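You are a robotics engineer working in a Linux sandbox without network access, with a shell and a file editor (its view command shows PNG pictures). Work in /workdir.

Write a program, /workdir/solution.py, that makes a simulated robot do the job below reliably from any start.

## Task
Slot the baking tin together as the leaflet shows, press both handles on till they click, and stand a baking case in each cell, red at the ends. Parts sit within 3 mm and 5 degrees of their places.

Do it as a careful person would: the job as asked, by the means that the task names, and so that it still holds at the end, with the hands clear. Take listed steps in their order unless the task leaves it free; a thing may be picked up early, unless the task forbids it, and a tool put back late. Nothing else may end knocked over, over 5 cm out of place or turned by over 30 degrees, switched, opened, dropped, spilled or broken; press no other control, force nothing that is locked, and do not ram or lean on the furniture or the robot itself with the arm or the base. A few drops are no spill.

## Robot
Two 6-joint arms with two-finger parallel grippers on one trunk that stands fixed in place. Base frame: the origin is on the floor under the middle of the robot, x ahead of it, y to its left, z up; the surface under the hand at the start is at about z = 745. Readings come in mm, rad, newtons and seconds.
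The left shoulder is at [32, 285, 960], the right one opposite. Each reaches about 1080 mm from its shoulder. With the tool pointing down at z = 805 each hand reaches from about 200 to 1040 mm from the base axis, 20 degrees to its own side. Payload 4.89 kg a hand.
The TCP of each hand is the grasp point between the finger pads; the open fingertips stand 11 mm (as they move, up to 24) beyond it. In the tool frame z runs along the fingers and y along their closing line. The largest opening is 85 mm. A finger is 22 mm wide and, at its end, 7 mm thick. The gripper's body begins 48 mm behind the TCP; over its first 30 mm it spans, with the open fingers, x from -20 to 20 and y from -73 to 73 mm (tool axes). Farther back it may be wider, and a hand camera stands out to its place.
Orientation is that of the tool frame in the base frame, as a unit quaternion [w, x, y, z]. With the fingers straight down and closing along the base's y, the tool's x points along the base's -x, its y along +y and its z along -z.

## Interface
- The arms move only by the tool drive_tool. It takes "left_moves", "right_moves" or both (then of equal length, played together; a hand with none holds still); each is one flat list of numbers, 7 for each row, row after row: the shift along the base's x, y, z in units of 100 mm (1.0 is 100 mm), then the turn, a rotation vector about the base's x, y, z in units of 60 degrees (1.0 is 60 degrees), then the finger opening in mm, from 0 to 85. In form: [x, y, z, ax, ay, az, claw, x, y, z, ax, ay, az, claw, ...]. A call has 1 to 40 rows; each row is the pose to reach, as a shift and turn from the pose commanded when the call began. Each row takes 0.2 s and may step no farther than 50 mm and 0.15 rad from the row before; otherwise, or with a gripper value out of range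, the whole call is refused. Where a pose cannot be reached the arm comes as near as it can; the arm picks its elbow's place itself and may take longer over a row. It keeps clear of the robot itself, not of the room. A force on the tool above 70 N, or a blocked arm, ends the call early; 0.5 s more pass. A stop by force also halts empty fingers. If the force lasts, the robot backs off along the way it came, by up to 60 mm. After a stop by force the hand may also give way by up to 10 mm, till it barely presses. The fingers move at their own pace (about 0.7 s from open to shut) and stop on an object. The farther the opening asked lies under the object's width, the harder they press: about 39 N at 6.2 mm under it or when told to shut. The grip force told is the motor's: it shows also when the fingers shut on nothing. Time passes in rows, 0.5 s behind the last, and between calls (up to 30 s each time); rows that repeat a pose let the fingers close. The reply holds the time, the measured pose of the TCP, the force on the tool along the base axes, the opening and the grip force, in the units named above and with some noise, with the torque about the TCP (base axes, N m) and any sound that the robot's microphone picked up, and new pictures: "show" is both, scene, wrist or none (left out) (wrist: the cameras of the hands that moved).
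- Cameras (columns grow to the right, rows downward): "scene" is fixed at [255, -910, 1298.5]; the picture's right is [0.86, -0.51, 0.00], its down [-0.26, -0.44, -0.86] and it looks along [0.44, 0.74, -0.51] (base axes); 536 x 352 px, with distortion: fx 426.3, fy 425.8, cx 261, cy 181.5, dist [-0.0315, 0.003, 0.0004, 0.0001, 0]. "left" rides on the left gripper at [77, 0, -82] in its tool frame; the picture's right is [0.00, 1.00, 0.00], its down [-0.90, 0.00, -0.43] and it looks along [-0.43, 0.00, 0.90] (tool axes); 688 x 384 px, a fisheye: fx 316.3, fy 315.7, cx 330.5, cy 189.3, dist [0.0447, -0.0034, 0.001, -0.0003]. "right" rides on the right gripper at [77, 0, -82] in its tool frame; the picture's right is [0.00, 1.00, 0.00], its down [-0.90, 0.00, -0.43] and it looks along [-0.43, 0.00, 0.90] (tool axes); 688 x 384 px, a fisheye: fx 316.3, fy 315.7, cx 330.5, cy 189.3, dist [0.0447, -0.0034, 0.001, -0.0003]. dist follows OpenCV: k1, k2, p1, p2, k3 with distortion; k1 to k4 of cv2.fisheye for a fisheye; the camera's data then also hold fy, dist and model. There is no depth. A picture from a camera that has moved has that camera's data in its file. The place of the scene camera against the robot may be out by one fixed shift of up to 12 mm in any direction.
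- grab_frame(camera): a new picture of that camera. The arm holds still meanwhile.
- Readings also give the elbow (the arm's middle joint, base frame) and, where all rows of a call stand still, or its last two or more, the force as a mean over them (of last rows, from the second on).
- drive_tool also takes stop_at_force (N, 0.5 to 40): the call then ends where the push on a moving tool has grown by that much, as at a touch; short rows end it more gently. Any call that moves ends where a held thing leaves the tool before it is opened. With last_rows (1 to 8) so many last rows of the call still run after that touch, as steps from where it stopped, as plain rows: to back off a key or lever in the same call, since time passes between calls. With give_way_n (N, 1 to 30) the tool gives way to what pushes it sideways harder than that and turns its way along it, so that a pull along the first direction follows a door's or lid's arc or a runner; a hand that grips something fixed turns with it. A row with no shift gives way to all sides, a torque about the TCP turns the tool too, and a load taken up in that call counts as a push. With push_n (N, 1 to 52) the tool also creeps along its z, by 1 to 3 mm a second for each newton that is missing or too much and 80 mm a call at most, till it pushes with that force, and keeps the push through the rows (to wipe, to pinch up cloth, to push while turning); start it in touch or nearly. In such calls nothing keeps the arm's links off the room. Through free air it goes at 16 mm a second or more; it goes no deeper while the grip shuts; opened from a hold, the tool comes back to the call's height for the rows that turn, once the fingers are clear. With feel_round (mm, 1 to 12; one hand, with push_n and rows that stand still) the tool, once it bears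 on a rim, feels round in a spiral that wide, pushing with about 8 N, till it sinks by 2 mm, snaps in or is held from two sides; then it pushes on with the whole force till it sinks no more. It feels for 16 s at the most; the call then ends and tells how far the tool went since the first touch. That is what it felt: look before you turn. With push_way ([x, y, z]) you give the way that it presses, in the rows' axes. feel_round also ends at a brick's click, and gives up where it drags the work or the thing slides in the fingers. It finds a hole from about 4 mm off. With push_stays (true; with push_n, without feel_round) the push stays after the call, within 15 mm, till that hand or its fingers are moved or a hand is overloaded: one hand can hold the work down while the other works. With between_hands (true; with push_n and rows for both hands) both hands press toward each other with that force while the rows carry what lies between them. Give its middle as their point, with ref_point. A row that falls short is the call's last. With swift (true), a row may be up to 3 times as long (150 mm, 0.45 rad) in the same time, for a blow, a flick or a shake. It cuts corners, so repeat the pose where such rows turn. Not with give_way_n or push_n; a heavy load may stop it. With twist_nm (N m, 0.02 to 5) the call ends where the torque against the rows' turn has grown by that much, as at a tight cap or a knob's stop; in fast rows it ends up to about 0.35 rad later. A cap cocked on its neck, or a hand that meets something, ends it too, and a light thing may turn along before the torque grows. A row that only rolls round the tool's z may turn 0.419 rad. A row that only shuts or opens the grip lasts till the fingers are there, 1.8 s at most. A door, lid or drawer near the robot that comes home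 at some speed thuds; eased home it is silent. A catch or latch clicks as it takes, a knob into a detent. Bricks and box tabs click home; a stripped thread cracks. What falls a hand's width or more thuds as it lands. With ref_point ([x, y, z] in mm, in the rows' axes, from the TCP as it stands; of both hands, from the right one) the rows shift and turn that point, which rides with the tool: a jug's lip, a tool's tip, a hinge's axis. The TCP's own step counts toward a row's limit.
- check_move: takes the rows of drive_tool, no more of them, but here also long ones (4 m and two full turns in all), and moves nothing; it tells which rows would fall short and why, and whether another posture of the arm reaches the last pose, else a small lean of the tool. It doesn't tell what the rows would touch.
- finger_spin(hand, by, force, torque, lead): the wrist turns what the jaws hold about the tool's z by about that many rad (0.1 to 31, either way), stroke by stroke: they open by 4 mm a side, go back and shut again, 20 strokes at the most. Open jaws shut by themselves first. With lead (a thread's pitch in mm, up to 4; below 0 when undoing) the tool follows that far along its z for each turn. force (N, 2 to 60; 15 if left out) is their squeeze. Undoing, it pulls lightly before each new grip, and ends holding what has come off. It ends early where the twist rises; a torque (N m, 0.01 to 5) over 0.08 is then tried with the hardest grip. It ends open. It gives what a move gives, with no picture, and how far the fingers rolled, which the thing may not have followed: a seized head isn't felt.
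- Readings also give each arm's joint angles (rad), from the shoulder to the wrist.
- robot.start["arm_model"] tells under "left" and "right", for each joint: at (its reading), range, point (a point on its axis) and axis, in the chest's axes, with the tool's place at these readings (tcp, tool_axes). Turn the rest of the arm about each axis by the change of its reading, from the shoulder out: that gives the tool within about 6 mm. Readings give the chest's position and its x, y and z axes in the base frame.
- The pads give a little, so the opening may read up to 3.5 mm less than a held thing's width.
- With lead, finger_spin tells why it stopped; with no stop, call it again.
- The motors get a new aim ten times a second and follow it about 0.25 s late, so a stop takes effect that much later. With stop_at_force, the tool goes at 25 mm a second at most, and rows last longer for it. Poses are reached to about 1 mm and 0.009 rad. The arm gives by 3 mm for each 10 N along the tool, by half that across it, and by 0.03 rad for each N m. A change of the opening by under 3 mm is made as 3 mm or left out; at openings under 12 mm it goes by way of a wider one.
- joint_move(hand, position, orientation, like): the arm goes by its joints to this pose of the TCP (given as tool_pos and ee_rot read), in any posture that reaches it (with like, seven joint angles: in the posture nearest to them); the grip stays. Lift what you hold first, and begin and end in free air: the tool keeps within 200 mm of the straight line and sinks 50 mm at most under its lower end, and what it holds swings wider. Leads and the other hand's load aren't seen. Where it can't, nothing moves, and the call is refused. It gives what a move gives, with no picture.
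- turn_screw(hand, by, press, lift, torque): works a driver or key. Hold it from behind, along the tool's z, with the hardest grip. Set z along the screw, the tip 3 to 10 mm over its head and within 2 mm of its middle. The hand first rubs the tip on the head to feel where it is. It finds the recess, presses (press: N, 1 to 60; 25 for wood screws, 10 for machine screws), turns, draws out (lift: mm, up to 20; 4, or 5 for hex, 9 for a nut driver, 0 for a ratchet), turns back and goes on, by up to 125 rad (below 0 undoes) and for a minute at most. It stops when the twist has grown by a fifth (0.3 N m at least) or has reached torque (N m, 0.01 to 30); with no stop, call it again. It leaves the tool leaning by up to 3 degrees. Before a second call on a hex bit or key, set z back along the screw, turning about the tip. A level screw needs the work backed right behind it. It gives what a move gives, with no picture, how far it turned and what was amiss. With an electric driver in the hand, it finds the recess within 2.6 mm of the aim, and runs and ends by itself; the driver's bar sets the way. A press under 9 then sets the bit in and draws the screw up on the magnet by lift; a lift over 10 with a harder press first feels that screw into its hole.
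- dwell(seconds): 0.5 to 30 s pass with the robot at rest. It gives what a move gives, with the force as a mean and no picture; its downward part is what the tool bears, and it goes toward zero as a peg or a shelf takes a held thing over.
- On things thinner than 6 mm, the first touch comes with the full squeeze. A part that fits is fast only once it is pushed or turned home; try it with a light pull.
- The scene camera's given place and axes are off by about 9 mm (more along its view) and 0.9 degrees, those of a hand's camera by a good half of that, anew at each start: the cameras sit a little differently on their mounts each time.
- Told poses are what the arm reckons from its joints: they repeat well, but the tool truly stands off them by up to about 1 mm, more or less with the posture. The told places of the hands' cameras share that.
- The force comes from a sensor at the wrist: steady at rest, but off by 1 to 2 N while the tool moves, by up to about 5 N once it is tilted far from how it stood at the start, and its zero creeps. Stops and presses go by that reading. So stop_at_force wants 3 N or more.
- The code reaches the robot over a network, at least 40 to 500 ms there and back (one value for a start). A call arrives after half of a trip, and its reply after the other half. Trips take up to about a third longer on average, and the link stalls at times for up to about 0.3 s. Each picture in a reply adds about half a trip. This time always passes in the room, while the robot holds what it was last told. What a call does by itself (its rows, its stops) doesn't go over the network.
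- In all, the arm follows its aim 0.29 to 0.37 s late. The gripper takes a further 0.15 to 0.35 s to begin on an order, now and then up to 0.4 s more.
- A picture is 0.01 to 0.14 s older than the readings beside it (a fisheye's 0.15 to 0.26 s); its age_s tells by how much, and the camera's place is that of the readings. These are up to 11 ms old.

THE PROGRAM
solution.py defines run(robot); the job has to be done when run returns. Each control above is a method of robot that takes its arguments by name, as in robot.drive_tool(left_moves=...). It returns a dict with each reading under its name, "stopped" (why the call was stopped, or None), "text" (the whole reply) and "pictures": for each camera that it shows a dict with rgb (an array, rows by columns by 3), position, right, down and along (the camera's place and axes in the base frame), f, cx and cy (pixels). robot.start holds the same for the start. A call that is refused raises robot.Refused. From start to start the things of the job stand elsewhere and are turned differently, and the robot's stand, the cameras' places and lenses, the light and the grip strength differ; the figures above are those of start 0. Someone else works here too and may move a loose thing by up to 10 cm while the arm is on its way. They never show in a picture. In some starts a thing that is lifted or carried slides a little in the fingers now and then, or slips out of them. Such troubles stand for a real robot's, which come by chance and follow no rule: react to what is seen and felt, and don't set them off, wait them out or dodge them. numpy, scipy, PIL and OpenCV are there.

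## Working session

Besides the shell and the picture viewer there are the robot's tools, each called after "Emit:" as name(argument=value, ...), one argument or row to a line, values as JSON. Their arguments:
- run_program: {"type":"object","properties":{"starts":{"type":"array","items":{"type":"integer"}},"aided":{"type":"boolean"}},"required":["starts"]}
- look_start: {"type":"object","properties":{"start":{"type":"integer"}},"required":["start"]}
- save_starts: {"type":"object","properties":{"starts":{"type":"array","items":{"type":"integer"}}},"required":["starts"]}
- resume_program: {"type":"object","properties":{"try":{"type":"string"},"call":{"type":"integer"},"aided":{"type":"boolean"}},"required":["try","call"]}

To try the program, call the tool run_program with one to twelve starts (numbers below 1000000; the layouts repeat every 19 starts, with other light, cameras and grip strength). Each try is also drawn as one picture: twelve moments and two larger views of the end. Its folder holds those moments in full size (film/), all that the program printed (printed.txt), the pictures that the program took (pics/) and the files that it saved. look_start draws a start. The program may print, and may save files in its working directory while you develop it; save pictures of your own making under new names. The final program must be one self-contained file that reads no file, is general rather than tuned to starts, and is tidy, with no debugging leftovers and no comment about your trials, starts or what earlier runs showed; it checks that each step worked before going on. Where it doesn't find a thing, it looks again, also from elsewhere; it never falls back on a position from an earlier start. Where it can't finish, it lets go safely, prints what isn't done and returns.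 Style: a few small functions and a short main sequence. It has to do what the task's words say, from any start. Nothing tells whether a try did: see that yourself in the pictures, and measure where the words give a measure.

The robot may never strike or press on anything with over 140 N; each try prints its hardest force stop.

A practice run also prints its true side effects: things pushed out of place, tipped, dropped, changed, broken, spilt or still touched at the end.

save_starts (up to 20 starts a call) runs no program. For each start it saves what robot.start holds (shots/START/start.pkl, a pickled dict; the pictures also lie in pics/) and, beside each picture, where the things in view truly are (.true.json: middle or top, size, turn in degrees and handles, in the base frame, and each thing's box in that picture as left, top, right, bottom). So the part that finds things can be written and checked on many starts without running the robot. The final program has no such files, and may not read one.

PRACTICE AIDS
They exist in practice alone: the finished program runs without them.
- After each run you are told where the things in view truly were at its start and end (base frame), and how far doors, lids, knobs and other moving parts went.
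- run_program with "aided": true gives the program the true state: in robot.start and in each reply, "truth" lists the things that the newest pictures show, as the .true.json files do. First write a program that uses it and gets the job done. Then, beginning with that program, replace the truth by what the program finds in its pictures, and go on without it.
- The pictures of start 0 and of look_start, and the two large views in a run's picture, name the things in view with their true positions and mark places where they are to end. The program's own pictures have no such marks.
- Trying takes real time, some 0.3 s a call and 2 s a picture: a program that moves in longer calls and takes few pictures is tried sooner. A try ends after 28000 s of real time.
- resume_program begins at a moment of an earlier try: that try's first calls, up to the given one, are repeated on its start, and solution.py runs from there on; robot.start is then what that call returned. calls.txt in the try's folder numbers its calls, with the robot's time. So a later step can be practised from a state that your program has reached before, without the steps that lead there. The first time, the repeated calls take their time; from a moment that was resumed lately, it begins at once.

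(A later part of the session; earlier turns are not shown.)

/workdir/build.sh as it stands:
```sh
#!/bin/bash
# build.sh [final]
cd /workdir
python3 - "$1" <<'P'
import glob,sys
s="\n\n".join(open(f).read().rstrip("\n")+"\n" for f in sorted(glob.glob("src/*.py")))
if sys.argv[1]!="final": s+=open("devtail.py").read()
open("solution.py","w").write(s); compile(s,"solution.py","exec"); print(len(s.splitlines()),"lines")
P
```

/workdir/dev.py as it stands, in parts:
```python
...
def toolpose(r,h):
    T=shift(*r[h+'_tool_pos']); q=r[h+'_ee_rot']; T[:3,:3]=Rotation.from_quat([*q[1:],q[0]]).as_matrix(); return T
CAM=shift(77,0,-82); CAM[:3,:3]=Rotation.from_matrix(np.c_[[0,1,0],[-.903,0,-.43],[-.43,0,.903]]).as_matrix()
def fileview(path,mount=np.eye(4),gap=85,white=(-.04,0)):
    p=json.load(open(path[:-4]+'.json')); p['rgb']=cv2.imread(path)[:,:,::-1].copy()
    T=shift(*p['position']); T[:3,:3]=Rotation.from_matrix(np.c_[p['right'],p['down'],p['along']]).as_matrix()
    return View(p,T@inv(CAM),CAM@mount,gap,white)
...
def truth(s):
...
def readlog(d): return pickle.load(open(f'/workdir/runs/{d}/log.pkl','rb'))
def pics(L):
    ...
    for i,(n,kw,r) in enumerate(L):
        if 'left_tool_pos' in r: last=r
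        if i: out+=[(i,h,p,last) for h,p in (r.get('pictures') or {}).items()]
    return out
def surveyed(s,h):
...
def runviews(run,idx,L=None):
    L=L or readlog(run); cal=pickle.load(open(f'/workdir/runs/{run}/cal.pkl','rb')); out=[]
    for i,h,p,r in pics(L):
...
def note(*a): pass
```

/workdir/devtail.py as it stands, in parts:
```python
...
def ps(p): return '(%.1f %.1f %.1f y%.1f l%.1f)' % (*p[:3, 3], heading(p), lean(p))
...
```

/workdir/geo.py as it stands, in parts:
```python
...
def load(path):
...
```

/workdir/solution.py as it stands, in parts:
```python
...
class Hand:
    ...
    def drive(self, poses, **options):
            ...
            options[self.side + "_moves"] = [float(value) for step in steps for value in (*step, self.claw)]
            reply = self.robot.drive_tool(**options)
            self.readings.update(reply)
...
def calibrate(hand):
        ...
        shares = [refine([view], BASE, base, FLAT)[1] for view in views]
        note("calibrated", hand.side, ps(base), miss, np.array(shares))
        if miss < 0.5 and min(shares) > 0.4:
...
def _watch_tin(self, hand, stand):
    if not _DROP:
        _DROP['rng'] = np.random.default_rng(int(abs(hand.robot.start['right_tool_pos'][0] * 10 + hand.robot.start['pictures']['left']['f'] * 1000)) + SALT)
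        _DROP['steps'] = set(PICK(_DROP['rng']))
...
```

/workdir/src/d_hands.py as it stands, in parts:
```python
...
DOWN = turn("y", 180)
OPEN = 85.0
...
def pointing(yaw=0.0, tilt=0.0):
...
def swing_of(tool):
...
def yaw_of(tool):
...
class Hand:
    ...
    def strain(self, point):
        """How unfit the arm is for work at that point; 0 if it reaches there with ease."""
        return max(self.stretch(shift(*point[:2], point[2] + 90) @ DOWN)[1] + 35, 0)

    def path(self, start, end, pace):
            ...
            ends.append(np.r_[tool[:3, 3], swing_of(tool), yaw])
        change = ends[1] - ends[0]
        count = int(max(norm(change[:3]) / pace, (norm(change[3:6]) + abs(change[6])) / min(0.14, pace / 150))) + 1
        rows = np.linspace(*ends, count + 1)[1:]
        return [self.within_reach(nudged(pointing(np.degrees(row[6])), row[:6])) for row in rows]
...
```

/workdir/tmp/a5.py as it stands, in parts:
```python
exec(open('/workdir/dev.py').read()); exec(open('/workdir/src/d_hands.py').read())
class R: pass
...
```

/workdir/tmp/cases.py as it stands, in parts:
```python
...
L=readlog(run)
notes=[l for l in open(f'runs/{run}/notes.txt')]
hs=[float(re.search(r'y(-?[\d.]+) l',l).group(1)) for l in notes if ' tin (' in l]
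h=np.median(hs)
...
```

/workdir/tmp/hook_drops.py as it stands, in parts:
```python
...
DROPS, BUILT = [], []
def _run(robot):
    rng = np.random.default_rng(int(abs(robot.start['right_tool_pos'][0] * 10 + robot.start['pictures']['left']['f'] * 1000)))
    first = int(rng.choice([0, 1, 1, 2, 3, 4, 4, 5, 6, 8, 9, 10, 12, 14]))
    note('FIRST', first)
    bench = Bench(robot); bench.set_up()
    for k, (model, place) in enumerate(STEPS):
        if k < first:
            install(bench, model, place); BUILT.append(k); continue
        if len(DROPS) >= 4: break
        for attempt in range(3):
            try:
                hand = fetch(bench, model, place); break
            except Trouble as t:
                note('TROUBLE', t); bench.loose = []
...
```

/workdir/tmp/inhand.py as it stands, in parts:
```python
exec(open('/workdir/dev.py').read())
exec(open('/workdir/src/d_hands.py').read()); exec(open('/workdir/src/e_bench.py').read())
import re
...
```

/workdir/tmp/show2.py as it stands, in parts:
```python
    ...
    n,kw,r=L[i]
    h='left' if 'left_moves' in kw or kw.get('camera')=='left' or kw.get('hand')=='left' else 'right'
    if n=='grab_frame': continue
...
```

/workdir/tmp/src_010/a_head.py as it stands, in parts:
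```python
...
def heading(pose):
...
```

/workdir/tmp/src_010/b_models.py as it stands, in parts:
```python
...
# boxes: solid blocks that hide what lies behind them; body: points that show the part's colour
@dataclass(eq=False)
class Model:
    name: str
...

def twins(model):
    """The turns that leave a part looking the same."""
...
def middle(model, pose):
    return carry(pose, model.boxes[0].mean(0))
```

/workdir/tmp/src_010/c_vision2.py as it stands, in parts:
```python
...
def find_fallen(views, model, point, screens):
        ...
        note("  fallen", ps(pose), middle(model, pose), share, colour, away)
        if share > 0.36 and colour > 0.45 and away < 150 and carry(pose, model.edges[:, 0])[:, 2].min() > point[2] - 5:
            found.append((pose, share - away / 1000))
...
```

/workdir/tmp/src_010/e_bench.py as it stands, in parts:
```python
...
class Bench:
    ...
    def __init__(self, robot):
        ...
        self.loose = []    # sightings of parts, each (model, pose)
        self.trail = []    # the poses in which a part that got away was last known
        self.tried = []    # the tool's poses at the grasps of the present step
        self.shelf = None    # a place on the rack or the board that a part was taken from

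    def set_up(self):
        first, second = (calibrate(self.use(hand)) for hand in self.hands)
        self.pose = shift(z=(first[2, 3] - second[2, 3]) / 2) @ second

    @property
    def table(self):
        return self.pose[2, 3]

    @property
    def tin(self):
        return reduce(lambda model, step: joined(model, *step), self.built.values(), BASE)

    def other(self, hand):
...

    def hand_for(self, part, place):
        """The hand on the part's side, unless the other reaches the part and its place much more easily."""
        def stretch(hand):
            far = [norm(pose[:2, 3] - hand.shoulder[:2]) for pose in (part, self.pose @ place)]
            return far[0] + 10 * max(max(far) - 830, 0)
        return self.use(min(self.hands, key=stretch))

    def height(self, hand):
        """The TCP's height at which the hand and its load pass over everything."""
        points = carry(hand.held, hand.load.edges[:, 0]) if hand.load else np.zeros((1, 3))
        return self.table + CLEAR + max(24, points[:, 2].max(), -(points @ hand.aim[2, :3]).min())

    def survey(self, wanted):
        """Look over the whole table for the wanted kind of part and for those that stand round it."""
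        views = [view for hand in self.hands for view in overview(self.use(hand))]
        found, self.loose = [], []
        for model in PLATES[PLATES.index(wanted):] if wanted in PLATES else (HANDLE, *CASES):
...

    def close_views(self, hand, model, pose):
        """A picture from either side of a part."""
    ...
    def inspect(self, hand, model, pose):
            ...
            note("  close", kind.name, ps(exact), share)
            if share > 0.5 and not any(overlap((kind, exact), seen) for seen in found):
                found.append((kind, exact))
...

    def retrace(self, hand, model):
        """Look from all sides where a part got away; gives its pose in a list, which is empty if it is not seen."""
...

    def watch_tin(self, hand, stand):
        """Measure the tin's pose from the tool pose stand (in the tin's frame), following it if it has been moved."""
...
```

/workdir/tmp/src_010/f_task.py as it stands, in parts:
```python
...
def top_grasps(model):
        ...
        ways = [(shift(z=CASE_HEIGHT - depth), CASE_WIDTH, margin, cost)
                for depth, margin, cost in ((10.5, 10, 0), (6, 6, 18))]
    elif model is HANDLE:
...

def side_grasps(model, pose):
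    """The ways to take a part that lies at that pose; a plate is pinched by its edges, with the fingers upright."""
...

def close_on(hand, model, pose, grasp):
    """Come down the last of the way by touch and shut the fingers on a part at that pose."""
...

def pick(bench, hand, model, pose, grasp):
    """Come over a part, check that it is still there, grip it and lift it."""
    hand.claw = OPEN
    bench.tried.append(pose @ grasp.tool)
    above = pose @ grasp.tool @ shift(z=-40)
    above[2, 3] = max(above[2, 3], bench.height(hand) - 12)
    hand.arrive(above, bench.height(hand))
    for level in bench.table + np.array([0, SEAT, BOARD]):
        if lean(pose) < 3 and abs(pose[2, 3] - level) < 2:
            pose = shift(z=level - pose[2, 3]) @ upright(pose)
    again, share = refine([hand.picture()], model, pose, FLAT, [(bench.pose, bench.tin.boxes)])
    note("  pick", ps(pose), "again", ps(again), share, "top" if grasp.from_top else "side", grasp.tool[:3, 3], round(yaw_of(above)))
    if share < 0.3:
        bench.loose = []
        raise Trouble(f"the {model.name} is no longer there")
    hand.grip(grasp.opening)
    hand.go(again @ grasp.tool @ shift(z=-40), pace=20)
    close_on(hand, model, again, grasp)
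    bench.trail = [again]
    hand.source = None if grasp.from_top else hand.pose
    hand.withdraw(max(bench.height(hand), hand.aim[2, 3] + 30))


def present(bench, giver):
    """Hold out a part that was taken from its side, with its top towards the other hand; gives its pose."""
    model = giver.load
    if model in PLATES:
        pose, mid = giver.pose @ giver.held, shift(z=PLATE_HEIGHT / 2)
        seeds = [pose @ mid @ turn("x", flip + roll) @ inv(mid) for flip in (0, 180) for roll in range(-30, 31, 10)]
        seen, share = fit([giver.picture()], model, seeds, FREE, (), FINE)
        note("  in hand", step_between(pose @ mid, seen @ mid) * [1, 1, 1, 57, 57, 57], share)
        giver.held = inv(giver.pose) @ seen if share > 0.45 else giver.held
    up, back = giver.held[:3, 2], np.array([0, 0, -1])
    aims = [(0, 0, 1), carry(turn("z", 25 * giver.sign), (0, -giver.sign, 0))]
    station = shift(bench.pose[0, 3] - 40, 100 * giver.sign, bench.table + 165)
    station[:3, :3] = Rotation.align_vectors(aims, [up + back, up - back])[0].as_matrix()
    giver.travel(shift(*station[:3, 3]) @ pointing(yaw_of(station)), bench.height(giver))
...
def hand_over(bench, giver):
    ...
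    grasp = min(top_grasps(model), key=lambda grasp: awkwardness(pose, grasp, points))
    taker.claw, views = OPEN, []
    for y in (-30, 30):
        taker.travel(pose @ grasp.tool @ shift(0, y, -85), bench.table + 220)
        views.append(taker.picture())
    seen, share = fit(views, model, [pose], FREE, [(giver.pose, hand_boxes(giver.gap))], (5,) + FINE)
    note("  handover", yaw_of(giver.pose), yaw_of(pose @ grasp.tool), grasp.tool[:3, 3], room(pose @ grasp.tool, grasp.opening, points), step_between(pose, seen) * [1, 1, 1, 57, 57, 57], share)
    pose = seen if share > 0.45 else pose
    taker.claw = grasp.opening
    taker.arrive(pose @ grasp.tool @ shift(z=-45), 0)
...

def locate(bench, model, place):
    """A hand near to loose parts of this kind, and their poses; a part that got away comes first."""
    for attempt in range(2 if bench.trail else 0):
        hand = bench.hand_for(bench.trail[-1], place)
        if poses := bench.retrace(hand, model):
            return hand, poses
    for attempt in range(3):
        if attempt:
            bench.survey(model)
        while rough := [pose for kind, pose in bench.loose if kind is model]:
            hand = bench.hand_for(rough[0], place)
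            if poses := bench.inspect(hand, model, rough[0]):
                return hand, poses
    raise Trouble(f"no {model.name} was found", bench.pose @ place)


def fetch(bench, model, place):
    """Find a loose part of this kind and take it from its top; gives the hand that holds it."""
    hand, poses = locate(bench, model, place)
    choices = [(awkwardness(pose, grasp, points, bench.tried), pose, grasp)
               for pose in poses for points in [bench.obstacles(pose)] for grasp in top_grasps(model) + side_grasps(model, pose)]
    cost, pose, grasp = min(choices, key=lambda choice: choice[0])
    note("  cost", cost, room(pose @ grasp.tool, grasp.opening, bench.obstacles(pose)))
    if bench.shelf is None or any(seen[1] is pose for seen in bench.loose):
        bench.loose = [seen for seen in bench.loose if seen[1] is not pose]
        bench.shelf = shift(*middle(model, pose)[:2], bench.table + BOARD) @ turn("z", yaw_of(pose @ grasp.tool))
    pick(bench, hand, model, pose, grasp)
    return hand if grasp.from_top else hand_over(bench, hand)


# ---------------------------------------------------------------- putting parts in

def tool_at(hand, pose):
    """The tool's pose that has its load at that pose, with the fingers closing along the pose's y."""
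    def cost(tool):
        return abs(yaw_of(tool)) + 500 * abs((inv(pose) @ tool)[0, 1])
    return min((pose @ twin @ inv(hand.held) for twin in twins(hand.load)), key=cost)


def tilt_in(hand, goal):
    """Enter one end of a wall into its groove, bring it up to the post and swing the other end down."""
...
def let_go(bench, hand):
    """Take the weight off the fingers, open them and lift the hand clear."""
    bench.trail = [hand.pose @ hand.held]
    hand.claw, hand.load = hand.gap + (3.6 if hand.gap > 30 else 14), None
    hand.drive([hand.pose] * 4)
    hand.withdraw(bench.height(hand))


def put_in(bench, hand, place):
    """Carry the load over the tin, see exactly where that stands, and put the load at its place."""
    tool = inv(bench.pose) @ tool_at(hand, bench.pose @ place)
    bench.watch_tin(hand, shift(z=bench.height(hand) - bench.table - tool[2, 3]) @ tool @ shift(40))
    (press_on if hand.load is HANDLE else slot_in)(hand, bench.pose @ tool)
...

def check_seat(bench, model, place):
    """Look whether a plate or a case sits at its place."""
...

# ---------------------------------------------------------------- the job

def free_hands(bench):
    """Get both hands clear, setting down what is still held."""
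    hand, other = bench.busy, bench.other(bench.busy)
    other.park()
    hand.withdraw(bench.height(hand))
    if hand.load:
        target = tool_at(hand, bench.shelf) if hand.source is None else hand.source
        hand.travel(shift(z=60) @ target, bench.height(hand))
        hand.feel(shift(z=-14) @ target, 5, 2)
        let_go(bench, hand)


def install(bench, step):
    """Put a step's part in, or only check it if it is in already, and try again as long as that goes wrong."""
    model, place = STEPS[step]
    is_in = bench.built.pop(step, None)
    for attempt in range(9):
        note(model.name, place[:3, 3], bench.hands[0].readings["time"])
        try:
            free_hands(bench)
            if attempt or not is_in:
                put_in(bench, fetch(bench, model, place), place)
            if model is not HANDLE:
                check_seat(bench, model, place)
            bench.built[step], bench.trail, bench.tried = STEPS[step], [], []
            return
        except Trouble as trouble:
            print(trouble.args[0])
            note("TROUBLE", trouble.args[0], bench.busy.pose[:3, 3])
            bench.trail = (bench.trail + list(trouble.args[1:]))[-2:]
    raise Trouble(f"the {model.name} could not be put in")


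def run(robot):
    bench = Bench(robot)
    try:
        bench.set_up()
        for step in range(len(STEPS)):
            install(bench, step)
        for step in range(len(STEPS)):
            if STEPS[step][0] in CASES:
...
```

```bash
cd /workdir; python3 - <<'E'
def edit(p):
    global s,path
    path=p; s=open(p).read()
def save(): open(path,'w').write(s)
def rep(a,b,cnt=1):
    global s
    assert s.count(a)==cnt,(a,s.count(a)); s=s.replace(a,b)
def between(a,b,new):
    global s
    i=s.index(a); j=s.index(b,i) if b else len(s); s=s[:i]+new+s[j:]

edit('/workdir/src/d_hands.py')
rep('''        change = ends[1] - ends[0]
        count = int(max(norm(change[:3]) / pace, (norm(change[3:6]) + abs(change[6])) / min(0.14, pace / 150))) + 1
''','''        moved, swung, turned = map(norm, np.split(ends[1] - ends[0], (3, 6)))
        count = int(max((moved + 250 * swung) / pace, (swung + turned) / min(0.14, pace / 150))) + 1
''')
save()

edit('/workdir/src/b_models.py')
rep('''def twins(model):''','''RACK_TOPS = np.concatenate([grid(range(-156, 157, 4), range(-135, 136, 5), [0]),
                            grid(range(-156, 157, 4), (-34, -29, -24, 24, 29, 34), (7, 14))])    # its board and rails
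FLOOR_TOP = grid(range(-136, 137, 4), range(-78, 79, 4), [SEAT])


def twins(model):''')
rep('''    return carry(pose, model.boxes[0].mean(0))''','''    return carry(pose, model.boxes[0].mean(0))


def lowest(model, pose):
    return carry(pose, model.edges[:, 0])[:, 2].min()''')
save()

edit('/workdir/src/c_vision2.py')
rep('''carry(pose, model.edges[:, 0])[:, 2].min() > point[2] - 5''','''lowest(model, pose) > point[2] - 5''')
save()

edit('/workdir/src/e_bench.py')
between('''        self.trail = []''','''    def set_up''','''        self.trail = []    # the poses in which a part that got away was last known
        self.astray = []    # the pose of a case that was just seen to stand off its place
        self.failed = []    # the tool's poses at the grasps that failed on the present part
        self.rack = self.slot = None    # the poses of the rack, and of the slot that the last plate came from

''')
rep('''        self.pose = shift(z=(first[2, 3] - second[2, 3]) / 2) @ second
''','''        self.pose = shift(z=(first[2, 3] - second[2, 3]) / 2) @ second
        for attempt in range(3):
            self.survey(PLATES)
            plates = [(*pose[:2, 3], facing(heading(pose) - 90)) for _, pose in self.loose]
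            if len(plates) > 4:
                x, y, yaw = np.median(plates, 0)
                self.rack = shift(x, y, self.table + BOARD) @ turn("z", yaw)
                return
        raise Trouble("the rack of plates was not found")
''')
between('''    def hand_for''','''    def height''','''    def hand_for(self, part, place):
        """The hand on the part's side, unless the other reaches the part and its place much more easily."""
        points = part[:3, 3], (self.pose @ place)[:3, 3]
        return self.use(min(self.hands, key=lambda hand: norm(points[0] - hand.shoulder) + 10 * max(map(hand.strain, points))))

    def covers(self, point):
        return (abs(carry(inv(self.pose), point)[:2]) < (136, 78)).all()

    def settled(self, model, pose):
        """The pose made to rest truly on what the part nearly rests on."""
        levels = self.table + np.array([SEAT] if self.covers(middle(model, pose)) else [0, BOARD])
        rested = upright(pose) if lean(pose) < (5 if model in CASES else 3) else pose
        drop = min(lowest(model, rested) - levels, key=abs)
        return shift(z=-drop) @ rested if abs(drop) < (5 if model in CASES else 3 * (rested is not pose)) else pose

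''')
between('''    def survey''','''    def close_views''','''    def survey(self, models, lying=False):
        """Look over the whole table for these kinds of parts; the sightings are listed likeliest first."""
        views = [view for hand in self.hands for view in overview(self.use(hand))]
        found, self.loose = [], []
        for model in models:
            ways = 2 if lying else 1
            rests, lifts = [np.eye(4), turn("x", 86 if model in CASES else 90)][:ways], np.array([BOARD, 0][:ways])
            bonus = 0.1 * (model in (LONG_WALL, LONG_DIVIDER))    # a short plate also fits on a piece of a long one
            found += [(share + bonus, model, pose) for pose, share in find(views, model, rests, self.table + lifts, 20)
                      if share > 0.42 and self.may_lie(model, pose)]
        centre = np.median([pose[:3, 3] for share, _, pose in found if share > 0.6] or [self.pose[:3, 3]], 0)
        for share, model, pose in sorted(found, key=lambda item: norm(item[2][:3, 3] - centre) / 1000 - item[0]):
            if not any(overlap((model, pose), seen) for seen in self.loose):
                self.loose.append((model, pose))
                note("  seen", model.name, ps(pose), share)

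    def may_lie(self, model, pose):
        """Whether a part could rest like that on the table or a board."""
        steady = lean(pose) < 35 or abs(lean(pose) - 88) < 16
        return steady and -5 < lowest(model, pose) - self.table < 28 and not self.covers(middle(model, pose))

''')
rep('''            if share > 0.5 and not any(overlap((kind, exact), seen) for seen in found):''',
    '''            if share > 0.5 and self.may_lie(kind, exact) and not any(overlap((kind, exact), seen) for seen in found):''')
between('''    def retrace''','''    def watch_tin''','''    def retrace(self, hand, model, twist):
        """Look from all sides where a part got away; gives its pose in a list, which is empty if it is not seen."""
        point, tin = np.r_[middle(model, self.trail[-1])[:2], self.table], self.tin
        views = [view.without(tin, self.pose) for view in hand.look_round(point + (0, 0, 20), twist)]
        screens = [(self.pose, tin.boxes)]
        for known in self.trail:
            pose, share = loose_fit(views, model, [known], screens)
            note("  trail", ps(pose), share)
            centre = middle(model, pose)
            if share > 0.55 and norm(centre - middle(model, known)) < 15 and norm((centre - point)[:2]) < 30:
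                return [pose]
        return [pose for pose, _ in find_fallen(views, model, point, screens)
                if not any(norm(middle(*seen) - middle(model, pose)) < 20 for seen in self.loose)][:1]

    def obstacles(self, pose):
        """Points on everything known, save the part at that pose."""
        things = [seen for seen in self.loose if seen[1] is not pose] + [(self.tin, self.pose)]
        table = (*pose[:2, 3], self.table) + grid(range(-160, 161, 12), range(-160, 161, 12), [-3])
        return np.concatenate([carry(at, model.edges[:, 0]) for model, at in things]
                              + [table, carry(self.rack, RACK_TOPS), carry(self.pose, FLOOR_TOP)])

''')
save()

edit('/workdir/src/f_task.py')
rep('''((10.5, 10, 0), (6, 6, 18))''','''((10.5, 10, 0), (5, 6, 22))''')
between('''def side_grasps''','''def close_on''','''def edge_grasps(model, pose, aside):
    """The ways to pinch a lying plate by its edges, with the fingers upright or leaning with the plate."""
    end, slope, grasps = model.boxes[0, 1, 0] - 11, np.arcsin(abs(pose[2, 2])), []
    lying = max(twins(model), key=lambda twin: (pose @ twin)[2, 1])
    for x, righted in grid(np.linspace(-end, end, 17), (1, 0.25)) if (pose @ lying)[2, 1] > 0.7 else ():
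        if max(abs(x - offset) for offset in top_offsets(model)) > 49:
            tips, askew = pose @ lying @ shift(x, -0.8, PLATE_HEIGHT / 2) @ aside, righted * slope
            tips = nudged(tips, np.r_[0, 0, -np.sin(askew) * PLATE_HEIGHT / 2, -righted * swing_of(tips)])
            width = PLATE_HEIGHT * np.cos(askew) + 3 * np.sin(askew)
            grasps += grasp_at(inv(pose) @ tips, width, 7, False, 20 + 60 * askew + abs(x) / 5 - righted, 6)
    return grasps


def side_grasps(model, pose):
    """The ways to take a part that has fallen over."""
    aside = turn("x", -90) @ DOWN
    if model in PLATES:
        return edge_grasps(model, pose, aside)
    if model is HANDLE:
        ways = [(shift(x, -4.5, 4) @ aside, BAR[2], 20) for x in (-56, 56)]
    else:
        ways = [(shift(z=z) @ turn("x", -angle) @ shift(y=-11) @ aside @ ACROSS, CASE_FOOT + (z + 11) / 7, 20 + z / 3 + angle / 5)
                for z, angle in ((12, 0), (26, 0), (40, 0), (12, 50))]
    return [grasp for tips, width, cost in ways for twin in twins(model) for grasp in grasp_at(twin @ tips, width, 10, False, cost)]


def hand_boxes(gap):
    """Blocks that cover the fingers, the gripper's body and the camera."""
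    return np.concatenate([gripper_boxes(gap), [[(-40, -40, -240), (40, 40, -78)], [(0, -25, -120), (105, 25, -65)]]])


def room(tool, gap, points):
    """How far the hand keeps from the nearest of the points; its very tips may touch them."""
    boxes = np.minimum(hand_boxes(gap), (np.inf, np.inf, fingertip(gap) - 2.5))
    return (abs(carry(inv(tool), points)[:, None] - boxes.mean(1)) - np.ptp(boxes, axis=1) / 2).max(2).min()


def awkwardness(pose, grasp, points, failed=()):
    """Low for a new grasp from above with the camera towards the robot and room round the fingers."""
    tool = pose @ grasp.tool
    tilt, yaw, space = np.degrees(norm(swing_of(tool))), abs(yaw_of(tool)), room(tool, grasp.opening, points)
    repeats = sum(norm(tool[:3, 3] - other[:3, 3]) < 12 and abs(tool[:3, 1] @ other[:3, 1]) > 0.998 for other in failed)
    return (grasp.cost + tilt + HOPELESS * (tilt > 62) + yaw / 20 + 3 * max(yaw - 97, 0) + 30 * repeats
            + 6 * max(6 - space, 0) + 20 * np.clip(1 - space, 0, 3))


''')
rep('''@dataclass
class Grasp:''','''HOPELESS = 1000


@dataclass
class Grasp:''')
between('''def pick(''','''def present''','''def pick(bench, hand, model, pose, grasp):
    """Come over a part, check that it is still there, grip it and lift it."""
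    hand.claw, pose = OPEN, bench.settled(model, pose)
    above = pose @ grasp.tool @ (shift(-45, 0, -40) if model in CASES else shift(0, 25, -40))
    above[2, 3] = max(above[2, 3], bench.height(hand) - 12)
    hand.travel(above, bench.height(hand))
    again, share = refine([hand.picture()], model, pose, FLAT, [(bench.pose, bench.tin.boxes)])
    note("  pick", ps(pose), "again", ps(again), share, "top" if grasp.from_top else "side", grasp.tool[:3, 3], round(yaw_of(above)))
    if share < 0.3:
        raise Trouble(f"the {model.name} is no longer there", pose)
    bench.failed.append(again @ grasp.tool)
    hand.grip(grasp.opening)
    hand.arrive(again @ grasp.tool @ shift(z=-40), hand.aim[2, 3])
    close_on(hand, model, again, grasp)
    bench.trail, bench.failed = [again], []
    hand.source = None if grasp.from_top else hand.pose
    hand.withdraw(max(bench.height(hand), hand.aim[2, 3] + 30))


def drag(bench, hand, model, pose):
    """Press on a fallen part with shut fingers and slide it away from what crowds it."""
    centre, points = middle(model, pose), bench.obstacles(pose)
    local = carry(inv(pose), points[points[:, 2] > lowest(model, pose) + 2])
    gaps = (local.clip(*model.boxes[0]) - local) @ pose[:2, :3].T
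    way = (gaps / (norm(gaps, axis=1, keepdims=True) + 3) ** 5).sum(0) + RANDOM.normal(0, 1e-4, 2)
    tool = shift(*centre) @ pointing(facing(heading(pose))) @ shift(z=-fingertip(0))
    hand.claw, bench.failed = 0, []
    hand.arrive(shift(z=45) @ tool, bench.height(hand))
    hand.feel(shift(z=-5) @ tool, 4, 3)
    move = shift(*(25 * way / norm(way)))
    hand.drive(hand.path(hand.aim, move @ hand.aim, 2), push_n=7)
    note("  dragged", move[:2, 3], hand.pose[:3, 3], hand.readings[hand.side + "_contact_force"])
    raise Trouble(f"the {model.name} had to be slid clear", move @ pose)


''')
rep('''    taker.claw, views = OPEN, []
    for y in (-30, 30):
        taker.travel(pose @ grasp.tool @ shift(0, y, -85), bench.table + 220)
        views.append(taker.picture())
    seen, share = fit(views, model, [pose], FREE, [(giver.pose, hand_boxes(giver.gap))], (5,) + FINE)
''','''    taker.claw, views, away = OPEN, [], np.sign((pose @ grasp.tool)[:3, 1] @ giver.pose[:3, 2])
    for y in (25, 70) if model in PLATES else (-25, 45):
        taker.travel(pose @ grasp.tool @ shift(0, away * y, -85), bench.table + 220)
        views.append(taker.picture())
    free, limit = (FREE[:3], 4) if model in PLATES else (FREE, 10)
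    seen, share = fit(views, model, [pose], free, [(giver.pose, hand_boxes(giver.gap))], FINE)
''')
rep('''    pose = seen if share > 0.45 else pose
    taker.claw''','''    if share > 0.45 and norm(middle(model, seen) - middle(model, pose)) < limit:
        pose = seen
    taker.claw''')
between('''def locate''','''# ---------------------------------------------------------------- putting''','''def locate(bench, model, place):
    """The poses of some loose parts of this kind; one that got away comes first."""
    if bench.astray:
        return [bench.astray.pop()]
    for twist in (0, 25, -25) if bench.trail else ():
        if poses := bench.retrace(bench.hand_for(bench.trail[-1], place), model, twist):
            return poses
    for attempt in range(3):
        if attempt:
            bench.survey(PLATES[PLATES.index(model):] if model in PLATES else (HANDLE, *CASES), lying=True)
        while rough := [pose for kind, pose in bench.loose if kind is model]:
            if poses := bench.inspect(bench.hand_for(rough[0], place), model, rough[0]):
                return poses
    raise Trouble(f"no {model.name} was found", bench.pose @ place)


def fetch(bench, model, place):
    """Find a loose part of this kind and take it from its top; gives the hand that holds it."""
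    choices = []
    for pose in locate(bench, model, place):
        points = bench.obstacles(pose)
        for grasp in top_grasps(model) + side_grasps(model, pose):
            cost = awkwardness(pose, grasp, points, bench.failed)
            for hand in bench.hands:
                placer = hand if grasp.from_top else bench.other(hand)
                reach = 3 * hand.strain((pose @ grasp.tool)[:3, 3] - (0, 0, 40)) + placer.strain((bench.pose @ place)[:3, 3])
                choices.append((cost + reach + 10 * (hand is not bench.busy), hand, pose, grasp))
    cost, hand, pose, grasp = min(choices, key=lambda choice: choice[0])
    crowded = room(pose @ grasp.tool, grasp.opening, bench.obstacles(pose)) < 0.7
    note("  cost", cost, hand.side, room(pose @ grasp.tool, grasp.opening, bench.obstacles(pose)))
    if lean(pose) > 45 and (cost > HOPELESS or len(bench.failed) + crowded > 1):
        drag(bench, bench.use(hand), model, pose)
    if model in PLATES and lean(pose) < 3 and abs(pose[2, 3] - bench.rack[2, 3]) < 4:
        bench.slot = bench.settled(model, pose)
    bench.loose = [seen for seen in bench.loose if seen[1] is not pose]
    pick(bench, bench.use(hand), model, pose, grasp)
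    return hand if grasp.from_top else hand_over(bench, hand)


''')
rep('''        return abs(yaw_of(tool)) + 500 * abs((inv(pose) @ tool)[0, 1])''',
    '''        return abs(yaw_of(tool)) + 500 * abs((inv(pose) @ tool)[0, 1]) + 10 * max(hand.stretch(shift(z=62) @ tool)[1], 0)''')
rep('''    """Take the weight off the fingers, open them and lift the hand clear."""
    bench.trail = [hand.pose @ hand.held]
    hand.claw, hand.load = hand.gap + (3.6 if hand.gap > 30 else 14), None
''','''    """Take the weight off the fingers, open them and lift the hand clear; cases stand close, so there they open barely."""
    bench.trail = [hand.pose @ hand.held]
    hand.claw, hand.load = CASE_WIDTH + 1.4 if hand.load in CASES else hand.gap + 14, None
''')
rep('''    tool = inv(bench.pose) @ tool_at(hand, bench.pose @ place)
''','''    if hand.load in CASES:
        place = shift(y=0.6 * np.sign(place[1, 3])) @ place    # room for the finger between two cases
    tool = inv(bench.pose) @ tool_at(hand, bench.pose @ place)
''')
between('''def check_seat''','''# ---------------------------------------------------------------- the job''','''def check_seat(bench, model, place, slack):
    """Look whether a plate or a case sits at its place, to within the slack."""
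    views, tin = bench.close_views(bench.busy, model, bench.pose @ place), bench.tin
    frame, tin_share = refine(views, tin, bench.pose, FLAT, [(bench.pose @ place, model.boxes)])
    pose, share = fit(views, model, [frame @ place], FLAT if model in CASES else UPRIGHT, [(frame, tin.boxes)], FINE)
    off = step_between(np.eye(4), inv(frame @ place) @ pose)
    note("  seated", off * [1, 1, 1, 57, 57, 57], share, tin_share)
    if share < 0.38:
        raise Trouble(f"the {model.name} is not seen at its place", bench.pose @ place)
    if (norm(off[:2]) > slack or abs(off[5]) > 0.07) if model in CASES else (abs(off[1]) > 2.5 or off[2] > slack):
        bench.astray = [pose] * (model in CASES)
        raise Trouble(f"the {model.name} does not sit right", pose)


''')
between('''def free_hands''',None,'''def free_hands(bench):
    """Get both hands clear; what is still held goes back to its slot, or onto the bare board of the rack."""
    hand = bench.use(bench.busy)
    hand.withdraw(bench.height(hand))
    if hand.load:
        spare = min((bench.rack @ shift(-60, y) for y in (-85, 85)), key=lambda spot: norm(spot[:3, 3] - bench.pose[:3, 3]))
        target = tool_at(hand, bench.slot if hand.load in PLATES else spare) if hand.source is None else hand.source
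        hand.travel(shift(z=60) @ target, bench.height(hand))
        hand.feel(shift(z=-14) @ target, 5, 2)
        let_go(bench, hand)


def install(bench, step):
    """Put a step's part in, or only check it if it is in already, and try again as long as that goes wrong."""
    model, place = STEPS[step]
    is_in = bench.built.pop(step, None)
    for attempt in range(12):
        note(model.name, place[:3, 3], bench.hands[0].readings["time"])
        try:
            free_hands(bench)
            if attempt or not is_in:
                put_in(bench, fetch(bench, model, place), place)
            if model is not HANDLE:
                check_seat(bench, model, place, min(2.2 + 0.15 * attempt, 2.8))
            bench.built[step], bench.trail = STEPS[step], []
            return
        except Trouble as trouble:
            print(trouble.args[0])
            note("TROUBLE", trouble.args[0], bench.busy.pose[:3, 3])
            bench.trail = (bench.trail + list(trouble.args[1:]))[-2:]
    raise Trouble(f"the {model.name} could not be put in")


def run(robot):
    bench = Bench(robot)
    try:
        bench.set_up()
        for step in range(len(STEPS)):
            install(bench, step)
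        for step in range(len(STEPS)):
            if STEPS[step][0] in CASES:
                install(bench, step)
    except Trouble as trouble:
        print(trouble.args[0])
    for attempt in range(3):
        with suppress(Trouble):
            free_hands(bench)
            bench.busy.park()
            break
    missing = [model.name for step, (model, _) in enumerate(STEPS) if step not in bench.built]
    print("Not done: " + ", ".join(missing) if missing else "The tin is assembled and filled.")
''')
save()
E
./build.sh; cat tmp/u1.py | head -40
```

```text
1352 lines
import sys; sys.path.insert(0,'/workdir')
from solution import *
from solution import _NOTES
for m in (LONG_WALL,SHORT_WALL,SHORT_DIVIDER,HANDLE,RED_CASE):
  for roll in (90,-90,70,30):
    pose=shift(600,0,747)@turn('z',40)@turn('x',roll)
    pts=np.array([[0,0,0.]])
    gs=top_grasps(m)+side_grasps(m,pose); g=min(gs,key=lambda g:awkwardness(pose,g,pts)); T=pose@g.tool
    held=inv(g.tool); up,back=held[:3,2],np.array([0,0,-1]); out=''
    if not g.from_top:
      for sign in (1,-1):
        aims=[(0,0,1),carry(turn('z',25*sign),(0,-sign,0))]; st=np.eye(4); st[:3,:3]=Rotation.align_vectors(aims,[up+back,up-back])[0].as_matrix()
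        P=st@held; pts=carry(st,np.concatenate([grid(*np.linspace(b[0]-6,b[1]+6,8).T) for b in hand_boxes(g.width)]))
        t=min(top_grasps(m),key=lambda g:awkwardness(P,g,pts))
        out+=' | gy %.0f tilt %.0f ty %.0f off %.0f room %.0f'%(yaw_of(st),np.degrees(norm(swing_of(st))),yaw_of(P@t.tool),t.tool[0,3],room(P@t.tool,t.opening,pts))
    print(m.name,roll,len(gs),'top' if g.from_top else 'side',g.tool[:3,3].round(),'tips z %.1f'%carry(T,(0,0,fingertip(g.width)))[2],'yaw %.0f tilt %.0f w %.1f'%(yaw_of(T),np.degrees(norm(swing_of(T))),g.width),out)
```

```bash
cd /workdir; cat > tmp/ed.py <<'E'
def edit(p):
    global s,path
    path='/workdir/src/'+p+'.py'; s=open(path).read()
def save(): open(path,'w').write(s)
def rep(a,b,cnt=1):
    global s
    assert s.count(a)==cnt,(a,s.count(a)); s=s.replace(a,b)
def between(a,b,new):
    global s
    i=s.index(a); j=s.index(b,i) if b else len(s); s=s[:i]+new+s[j:]
E
python3 - <<'E'
exec(open('/workdir/tmp/ed.py').read())
edit('d_hands')
rep('''        return max(self.stretch(shift(*point[:2], point[2] + 90) @ DOWN)[1] + 35, 0)
''','''        excess = self.stretch(shift(*point[:2], point[2] + 90) @ DOWN)[1]
        return max(excess + 35, 0) + 10 * max(excess + 10, 0)
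''')
save()
edit('e_bench')
rep('''10 * max(map(hand.strain, points))))''','''4 * max(map(hand.strain, points))))''')
rep('''                self.rack = shift(x, y, self.table + BOARD) @ turn("z", yaw)
''','''                self.rack = shift(x, y, self.table + BOARD) @ turn("z", yaw)
                self.slot = self.loose[0][1]
''')
save()
edit('f_task')
rep('''        raise Trouble(f"the {model.name} is no longer there", pose)
    bench.failed.append(again @ grasp.tool)
    hand.grip(grasp.opening)
    hand.arrive(again @ grasp.tool @ shift(z=-40), hand.aim[2, 3])
''','''        bench.loose = bench.loose if bench.trail else []
        raise Trouble(f"the {model.name} is no longer there")
    tool = again @ grasp.tool
    bench.failed.append(tool)
    hand.grip(grasp.opening)
    hand.arrive(tool @ shift(z=min(tool[2, 3] - above[2, 3], -40)), above[2, 3])
''')
rep('''    hand.arrive(shift(z=45) @ tool, bench.height(hand))
    hand.feel(shift(z=-5) @ tool, 4, 3)
''','''    hand.arrive(shift(z=max(bench.height(hand) - tool[2, 3], 40)) @ tool, bench.height(hand))
    if hand.feel(shift(z=-5) @ tool, 4, 3) > (10 if model in PLATES else 36):
        raise Trouble(f"something is in the way of the fingers at the {model.name}", pose)
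''')
rep('''                reach = 3 * hand.strain((pose @ grasp.tool)[:3, 3] - (0, 0, 40)) + placer.strain((bench.pose @ place)[:3, 3])
                choices.append((cost + reach + 10 * (hand is not bench.busy), hand, pose, grasp))
''','''                reach = 2 * hand.strain((pose @ grasp.tool)[:3, 3] - (0, 0, 40))
                reach += min(placer.strain((bench.pose @ place)[:3, 3]), 150)
                choices.append((cost + reach + 10 * (hand is not bench.busy), hand, pose, grasp))
''')
rep('''    hand.drive([hand.pose] * 4)
''','''    hand.drive([hand.pose] * 4)
    note("  let go", hand.gap, hand.readings[hand.side + "_gripper_force"])
''')
save()
E
./build.sh; python3 tmp/u1.py | cut -c1-170 | grep -E ' (90|70) '
cat > tmp/a6.py <<'E'
exec(open('/workdir/dev.py').read())
for f in 'd_hands','e_bench': exec(open(f'/workdir/src/{f}.py').read())
for s in map(int,sys.argv[1:]):
    V={h:surveyed(s,h) for h in ('left','right')}
    b=Bench.__new__(Bench); b.hands=['left','right']; b.use=lambda h:h; b.pose=V['right'][1]; b.pose[2,3]=745
    overview=lambda h:V[h][0]
    T=truth(s)
    for models,ly in ((PLATES,False),((HANDLE,*CASES),True)):
        t=time.time(); b.survey(models,ly); out=[]
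        for m,p in b.loose:
            c=middle(m,p); ok=any(norm(c[:2]-x['centre'][:2])<12 for x in T)
            out.append(''.join(w[0] for w in m.name.split())+('' if ok or m is HANDLE else '?(%d,%d,l%d)'%(c[0],c[1],lean(p))))
        print(s,' '.join(out),'t%.0f'%(time.time()-t),flush=True)
E
(python3 tmp/a6.py 0 1 2 3 5 6 > tmp/o1.txt &  python3 tmp/a6.py 8 10 11 13 14 15 > tmp/o2.txt; wait); cat tmp/o1.txt tmp/o2.txt
```

```text
1359 lines
long wall 90 84 side [-13.  21.  22.] tips z 746.2 yaw 40 tilt 0 w 44.0  | gy 25 tilt 45 ty 25 off 44 room 11 | gy 155 tilt 45 ty -25 off 44 room 11
long wall 70 84 side [-13.  12.  27.] tips z 746.2 yaw 40 tilt 0 w 42.4  | gy 25 tilt 35 ty 25 off 44 room 11 | gy 155 tilt 35 ty -25 off 44 room 11
short wall 90 52 side [-22.  21.  22.] tips z 746.2 yaw 40 tilt 0 w 44.0  | gy 25 tilt 45 ty 25 off 31 room 7 | gy 155 tilt 45 ty -25 off 31 room 7
short wall 70 52 side [-22.  12.  27.] tips z 746.2 yaw 40 tilt 0 w 42.4  | gy 25 tilt 35 ty 25 off 31 room 7 | gy 155 tilt 35 ty -25 off 31 room 7
short divider 90 56 side [-23.  21.  22.] tips z 746.2 yaw 40 tilt 0 w 44.0  | gy 25 tilt 45 ty 25 off 31 room 8 | gy 155 tilt 45 ty -25 off 31 room 8
short divider 70 56 side [-23.  12.  27.] tips z 746.2 yaw 40 tilt 0 w 42.4  | gy 25 tilt 35 ty 25 off 31 room 8 | gy 155 tilt 35 ty -25 off 31 room 8
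handle 90 12 side [-56.  19.   4.] tips z 742.5 yaw 40 tilt 0 w 8.0  | gy 25 tilt 45 ty 25 off -0 room 16 | gy 155 tilt 45 ty -25 off 0 room 16
handle 70 12 side [-56.  19.   4.] tips z 744.1 yaw 40 tilt 20 w 8.0  | gy 25 tilt 45 ty 25 off -0 room 16 | gy 155 tilt 45 ty -25 off 0 room 16
red baking case 90 48 side [-0. 11. 12.] tips z 736.0 yaw -50 tilt 0 w 42.3  | gy -65 tilt 45 ty 25 off -0 room 12 | gy 65 tilt 45 ty -25 off -0 room 12
red baking case 70 48 side [-0. 11. 12.] tips z 740.8 yaw -50 tilt 20 w 42.3  | gy -65 tilt 45 ty 25 off -0 room 12 | gy 65 tilt 45 ty -25 off -0 room 12
0 sd sd lw ld lw sd sw sw lw?(478,-266,l0) sw?(769,-491,l0) t23
0 rbc h rbc cbc cbc rbc?(813,-353,l1) h rbc cbc cbc cbc?(916,-242,l96) cbc?(917,-295,l86) t60
1 ld lw lw sd sd sw sd sw t25
1 h h rbc?(672,-197,l1) cbc rbc rbc rbc cbc cbc cbc h cbc?(763,-68,l101) t65
2 ld sd lw sd sd lw sw sw sw?(718,-450,l0) t22
2 rbc rbc rbc?(772,-316,l2) h rbc cbc h cbc cbc cbc t67
3 lw ld lw sd sd sd sw sw t22
3 h rbc?(686,-210,l0) rbc h cbc cbc rbc rbc cbc cbc cbc?(758,-8,l11) h cbc?(678,-564,l17) t78
5 lw lw ld sd sd sd sw sw t25
5 rbc h rbc cbc rbc?(660,-284,l0) h cbc rbc cbc cbc cbc?(756,-182,l72) cbc?(754,-73,l99) cbc?(695,551,l18) t74
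6 lw ld lw sd sd sd sw sw t24
6 rbc rbc cbc rbc h cbc cbc h rbc?(798,-284,l2) cbc cbc?(835,-99,l86) t66
8 ld lw lw sd sd sw sd sw t24
8 rbc rbc h rbc h cbc cbc cbc rbc?(738,-251,l0) cbc cbc?(827,-89,l82) cbc?(820,-32,l92) t66
10 lw ld lw sd sd sd sw sw sw?(649,-502,l0) t23
10 rbc rbc h rbc?(800,-370,l86) cbc h cbc cbc cbc rbc cbc?(803,-185,l0) t57
11 ld sd lw lw sd sd sw sw sw?(556,-448,l0) sw?(554,-502,l0) t23
11 rbc rbc rbc cbc cbc h h rbc?(609,-335,l0) cbc cbc cbc?(706,-225,l78) cbc?(713,-171,l92) t55
13 ld lw lw sd sd sd sw sw sw?(751,-394,l0) sw?(754,-457,l0) t27
13 rbc rbc h h rbc cbc cbc cbc rbc?(810,-284,l1) cbc cbc?(911,-153,l96) cbc?(903,-205,l13) cbc?(720,547,l17) t72
14 lw ld sd lw sd sd sw sw sw?(751,-440,l0) sw?(804,-490,l0) t24
14 rbc rbc?(810,-362,l1) rbc h cbc cbc rbc h cbc cbc cbc?(894,-170,l18) cbc?(891,-134,l22) cbc?(913,47,l25) t75
15 ld lw lw sd sd sd sw sw t24
15 rbc h rbc h rbc?(834,-195,l0) cbc cbc cbc cbc rbc cbc?(925,-77,l86) cbc?(926,-22,l96) t77
```

```bash
cd /workdir; python3 - <<'E'
exec(open('/workdir/tmp/ed.py').read())
edit('e_bench')
rep('''        """Whether a part could rest like that on the table or a board."""
        steady = lean(pose) < 35 or abs(lean(pose) - 88) < 16
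        return steady and''','''        """Whether a part could rest like that on the table or a board, in the strip that the job takes up."""
        steady = lean(pose) < 35 or abs(lean(pose) - 88) < 16
        near = self.rack is None or abs(middle(model, pose)[0] - self.rack[0, 3]) < 205
        return steady and near and''')
save()
E
cat > tmp/mkresume.py <<'E'
"""mkresume.py RUN:CALL:BUILT:STOP ... : appends a dev hook that restores the bench at those moments"""
exec(open('/workdir/dev.py').read())
import re
S={}
for a in sys.argv[1:]:
    run,call,built,stop=a.split(':'); call=int(call); L=readlog(run); cal=pickle.load(open(f'runs/{run}/cal.pkl','rb'))
    notes=[l for l in open(f'runs/{run}/notes.txt') if l[:4].strip().isdigit() and int(l[:4])<=call]
    f=lambda l:[float(x) for x in re.findall(r'-?[\d.]+',l[l.index('('):l.index(')')])]
    tin=f([l for l in notes if '  tin (' in l or 'calibrated' in l][-1])
    seen=[f(l) for l in notes if 'seen' in l and ('wall' in l or 'divider' in l)][:8]
    rack=np.median([(s[0],s[1],(s[3]%180)-90) for s in seen],0)
    drv=[i for i in range(call+1) if L[i][0]=='drive_tool'][-1]; h='left' if 'left_moves' in L[drv][1] else 'right'
    key=round(L[call][2]['left_tool_pos'][0]+L[call][2]['right_tool_pos'][0]+L[call][2]['left_tool_pos'][1])
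    S[key]=dict(cal={k:(cal[k][0].tolist(),list(map(float,cal[k][1]))) for k in ('left','right')},tin=tin,rack=rack.tolist(),built=int(built),stop=int(stop),hand=h,slot=seen[0],
        pics={k:{q:list(map(float,L[0][2]['pictures'][k][q])) for q in ('position','right','down','along')} for k in ('left','right')})
    print(a,key,L[call][0],L[call][2][h+'_tool_pos'])
open('solution.py','a').write('''
_S = %r
def _run(robot):
    r = robot.start; k = r['left_tool_pos'][0] + r['right_tool_pos'][0] + r['left_tool_pos'][1]
    s = _S[min(_S, key=lambda q: abs(q - k))]
    robot.start = dict(r, pictures=s['pics']); b = Bench(robot)
    for h in b.hands: h.camera, h.white = map(np.array, s['cal'][h.side]); h.claw = h.gap
    b.pose = shift(*s['tin'][:3]) @ turn('z', s['tin'][3]); b.rack = shift(*s['rack'][:2], b.table + BOARD) @ turn('z', s['rack'][2])
    b.slot = shift(*s['slot'][:3]) @ turn('z', s['slot'][3])
    b.built = {i: STEPS[i] for i in range(s['built'])}; b.busy = b.hands[s['hand'] == 'right']
    b.trail = [b.busy.pose @ shift(z=40) @ DOWN]
    for step in range(s['built'], s['stop']): install(b, step)
'''%S)
E
grep -E 'TROUBLE|fallen|long wall \[' runs/010_start15/notes.txt | head -14 | cut -c1-130;  grep -E 'TROUBLE|fallen|long wall \[' runs/010_start0/notes.txt | head -5 | cut -c1-130; head -3 runs/010_start15/calls.txt | cut -c1-200
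```

```text
 40 long wall [  0. -62.   4.] 90.5
 90 long wall [ 0. 62.  4.] 224.3
102 TROUBLE FORCED drop [667.5 -21.7 881.5]
102 long wall [ 0. 62.  4.] 252.3
112   fallen (668.9 -30.9 752.0 y-6.0 l96.3) [666.64 -52.68 749.61] 0.85 0.96 30.97
112   fallen (483.2 -36.9 775.5 y-89.3 l165.5) [477.65 -37.36 754.23] 0.38 0.8 190.85
112   fallen (864.4 -51.4 800.1 y-68.4 l133.7) [874.29 -39.   784.88] 0.5 0.87 207.14
112   fallen (874.7 -35.6 770.4 y73.4 l65.0) [894.38 -38.55 779.65] 0.39 0.81 227.14
119 TROUBLE the fingers missed the long wall [653.8 -51.6 771.4]
119 long wall [ 0. 62.  4.] 324.8
135 TROUBLE the fingers missed the long wall [679.1 -68.4 772. ]
135 long wall [ 0. 62.  4.] 364.8
151 TROUBLE the fingers missed the long wall [653.9 -62.4 771.9]
151 long wall [ 0. 62.  4.] 404.8
 40 long wall [  0. -62.   4.] 93.8
 78 TROUBLE the long wall slipped out of the fingers [667.5 -74.6 880.3]
 78 long wall [  0. -62.   4.] 197.8
 88   fallen (680.4 -31.4 750.9 y-179.1 l82.0) [680.02  -9.62 753.99] 0.77 0.98 66.31
 88   fallen (876.5 -70.5 752.2 y-89.4 l121.0) [895.39 -70.85 740.81] 0.53 0.92 228.44
1 2.2 s drive_tool
2 5.3 s drive_tool
3 9.8 s drive_tool
```

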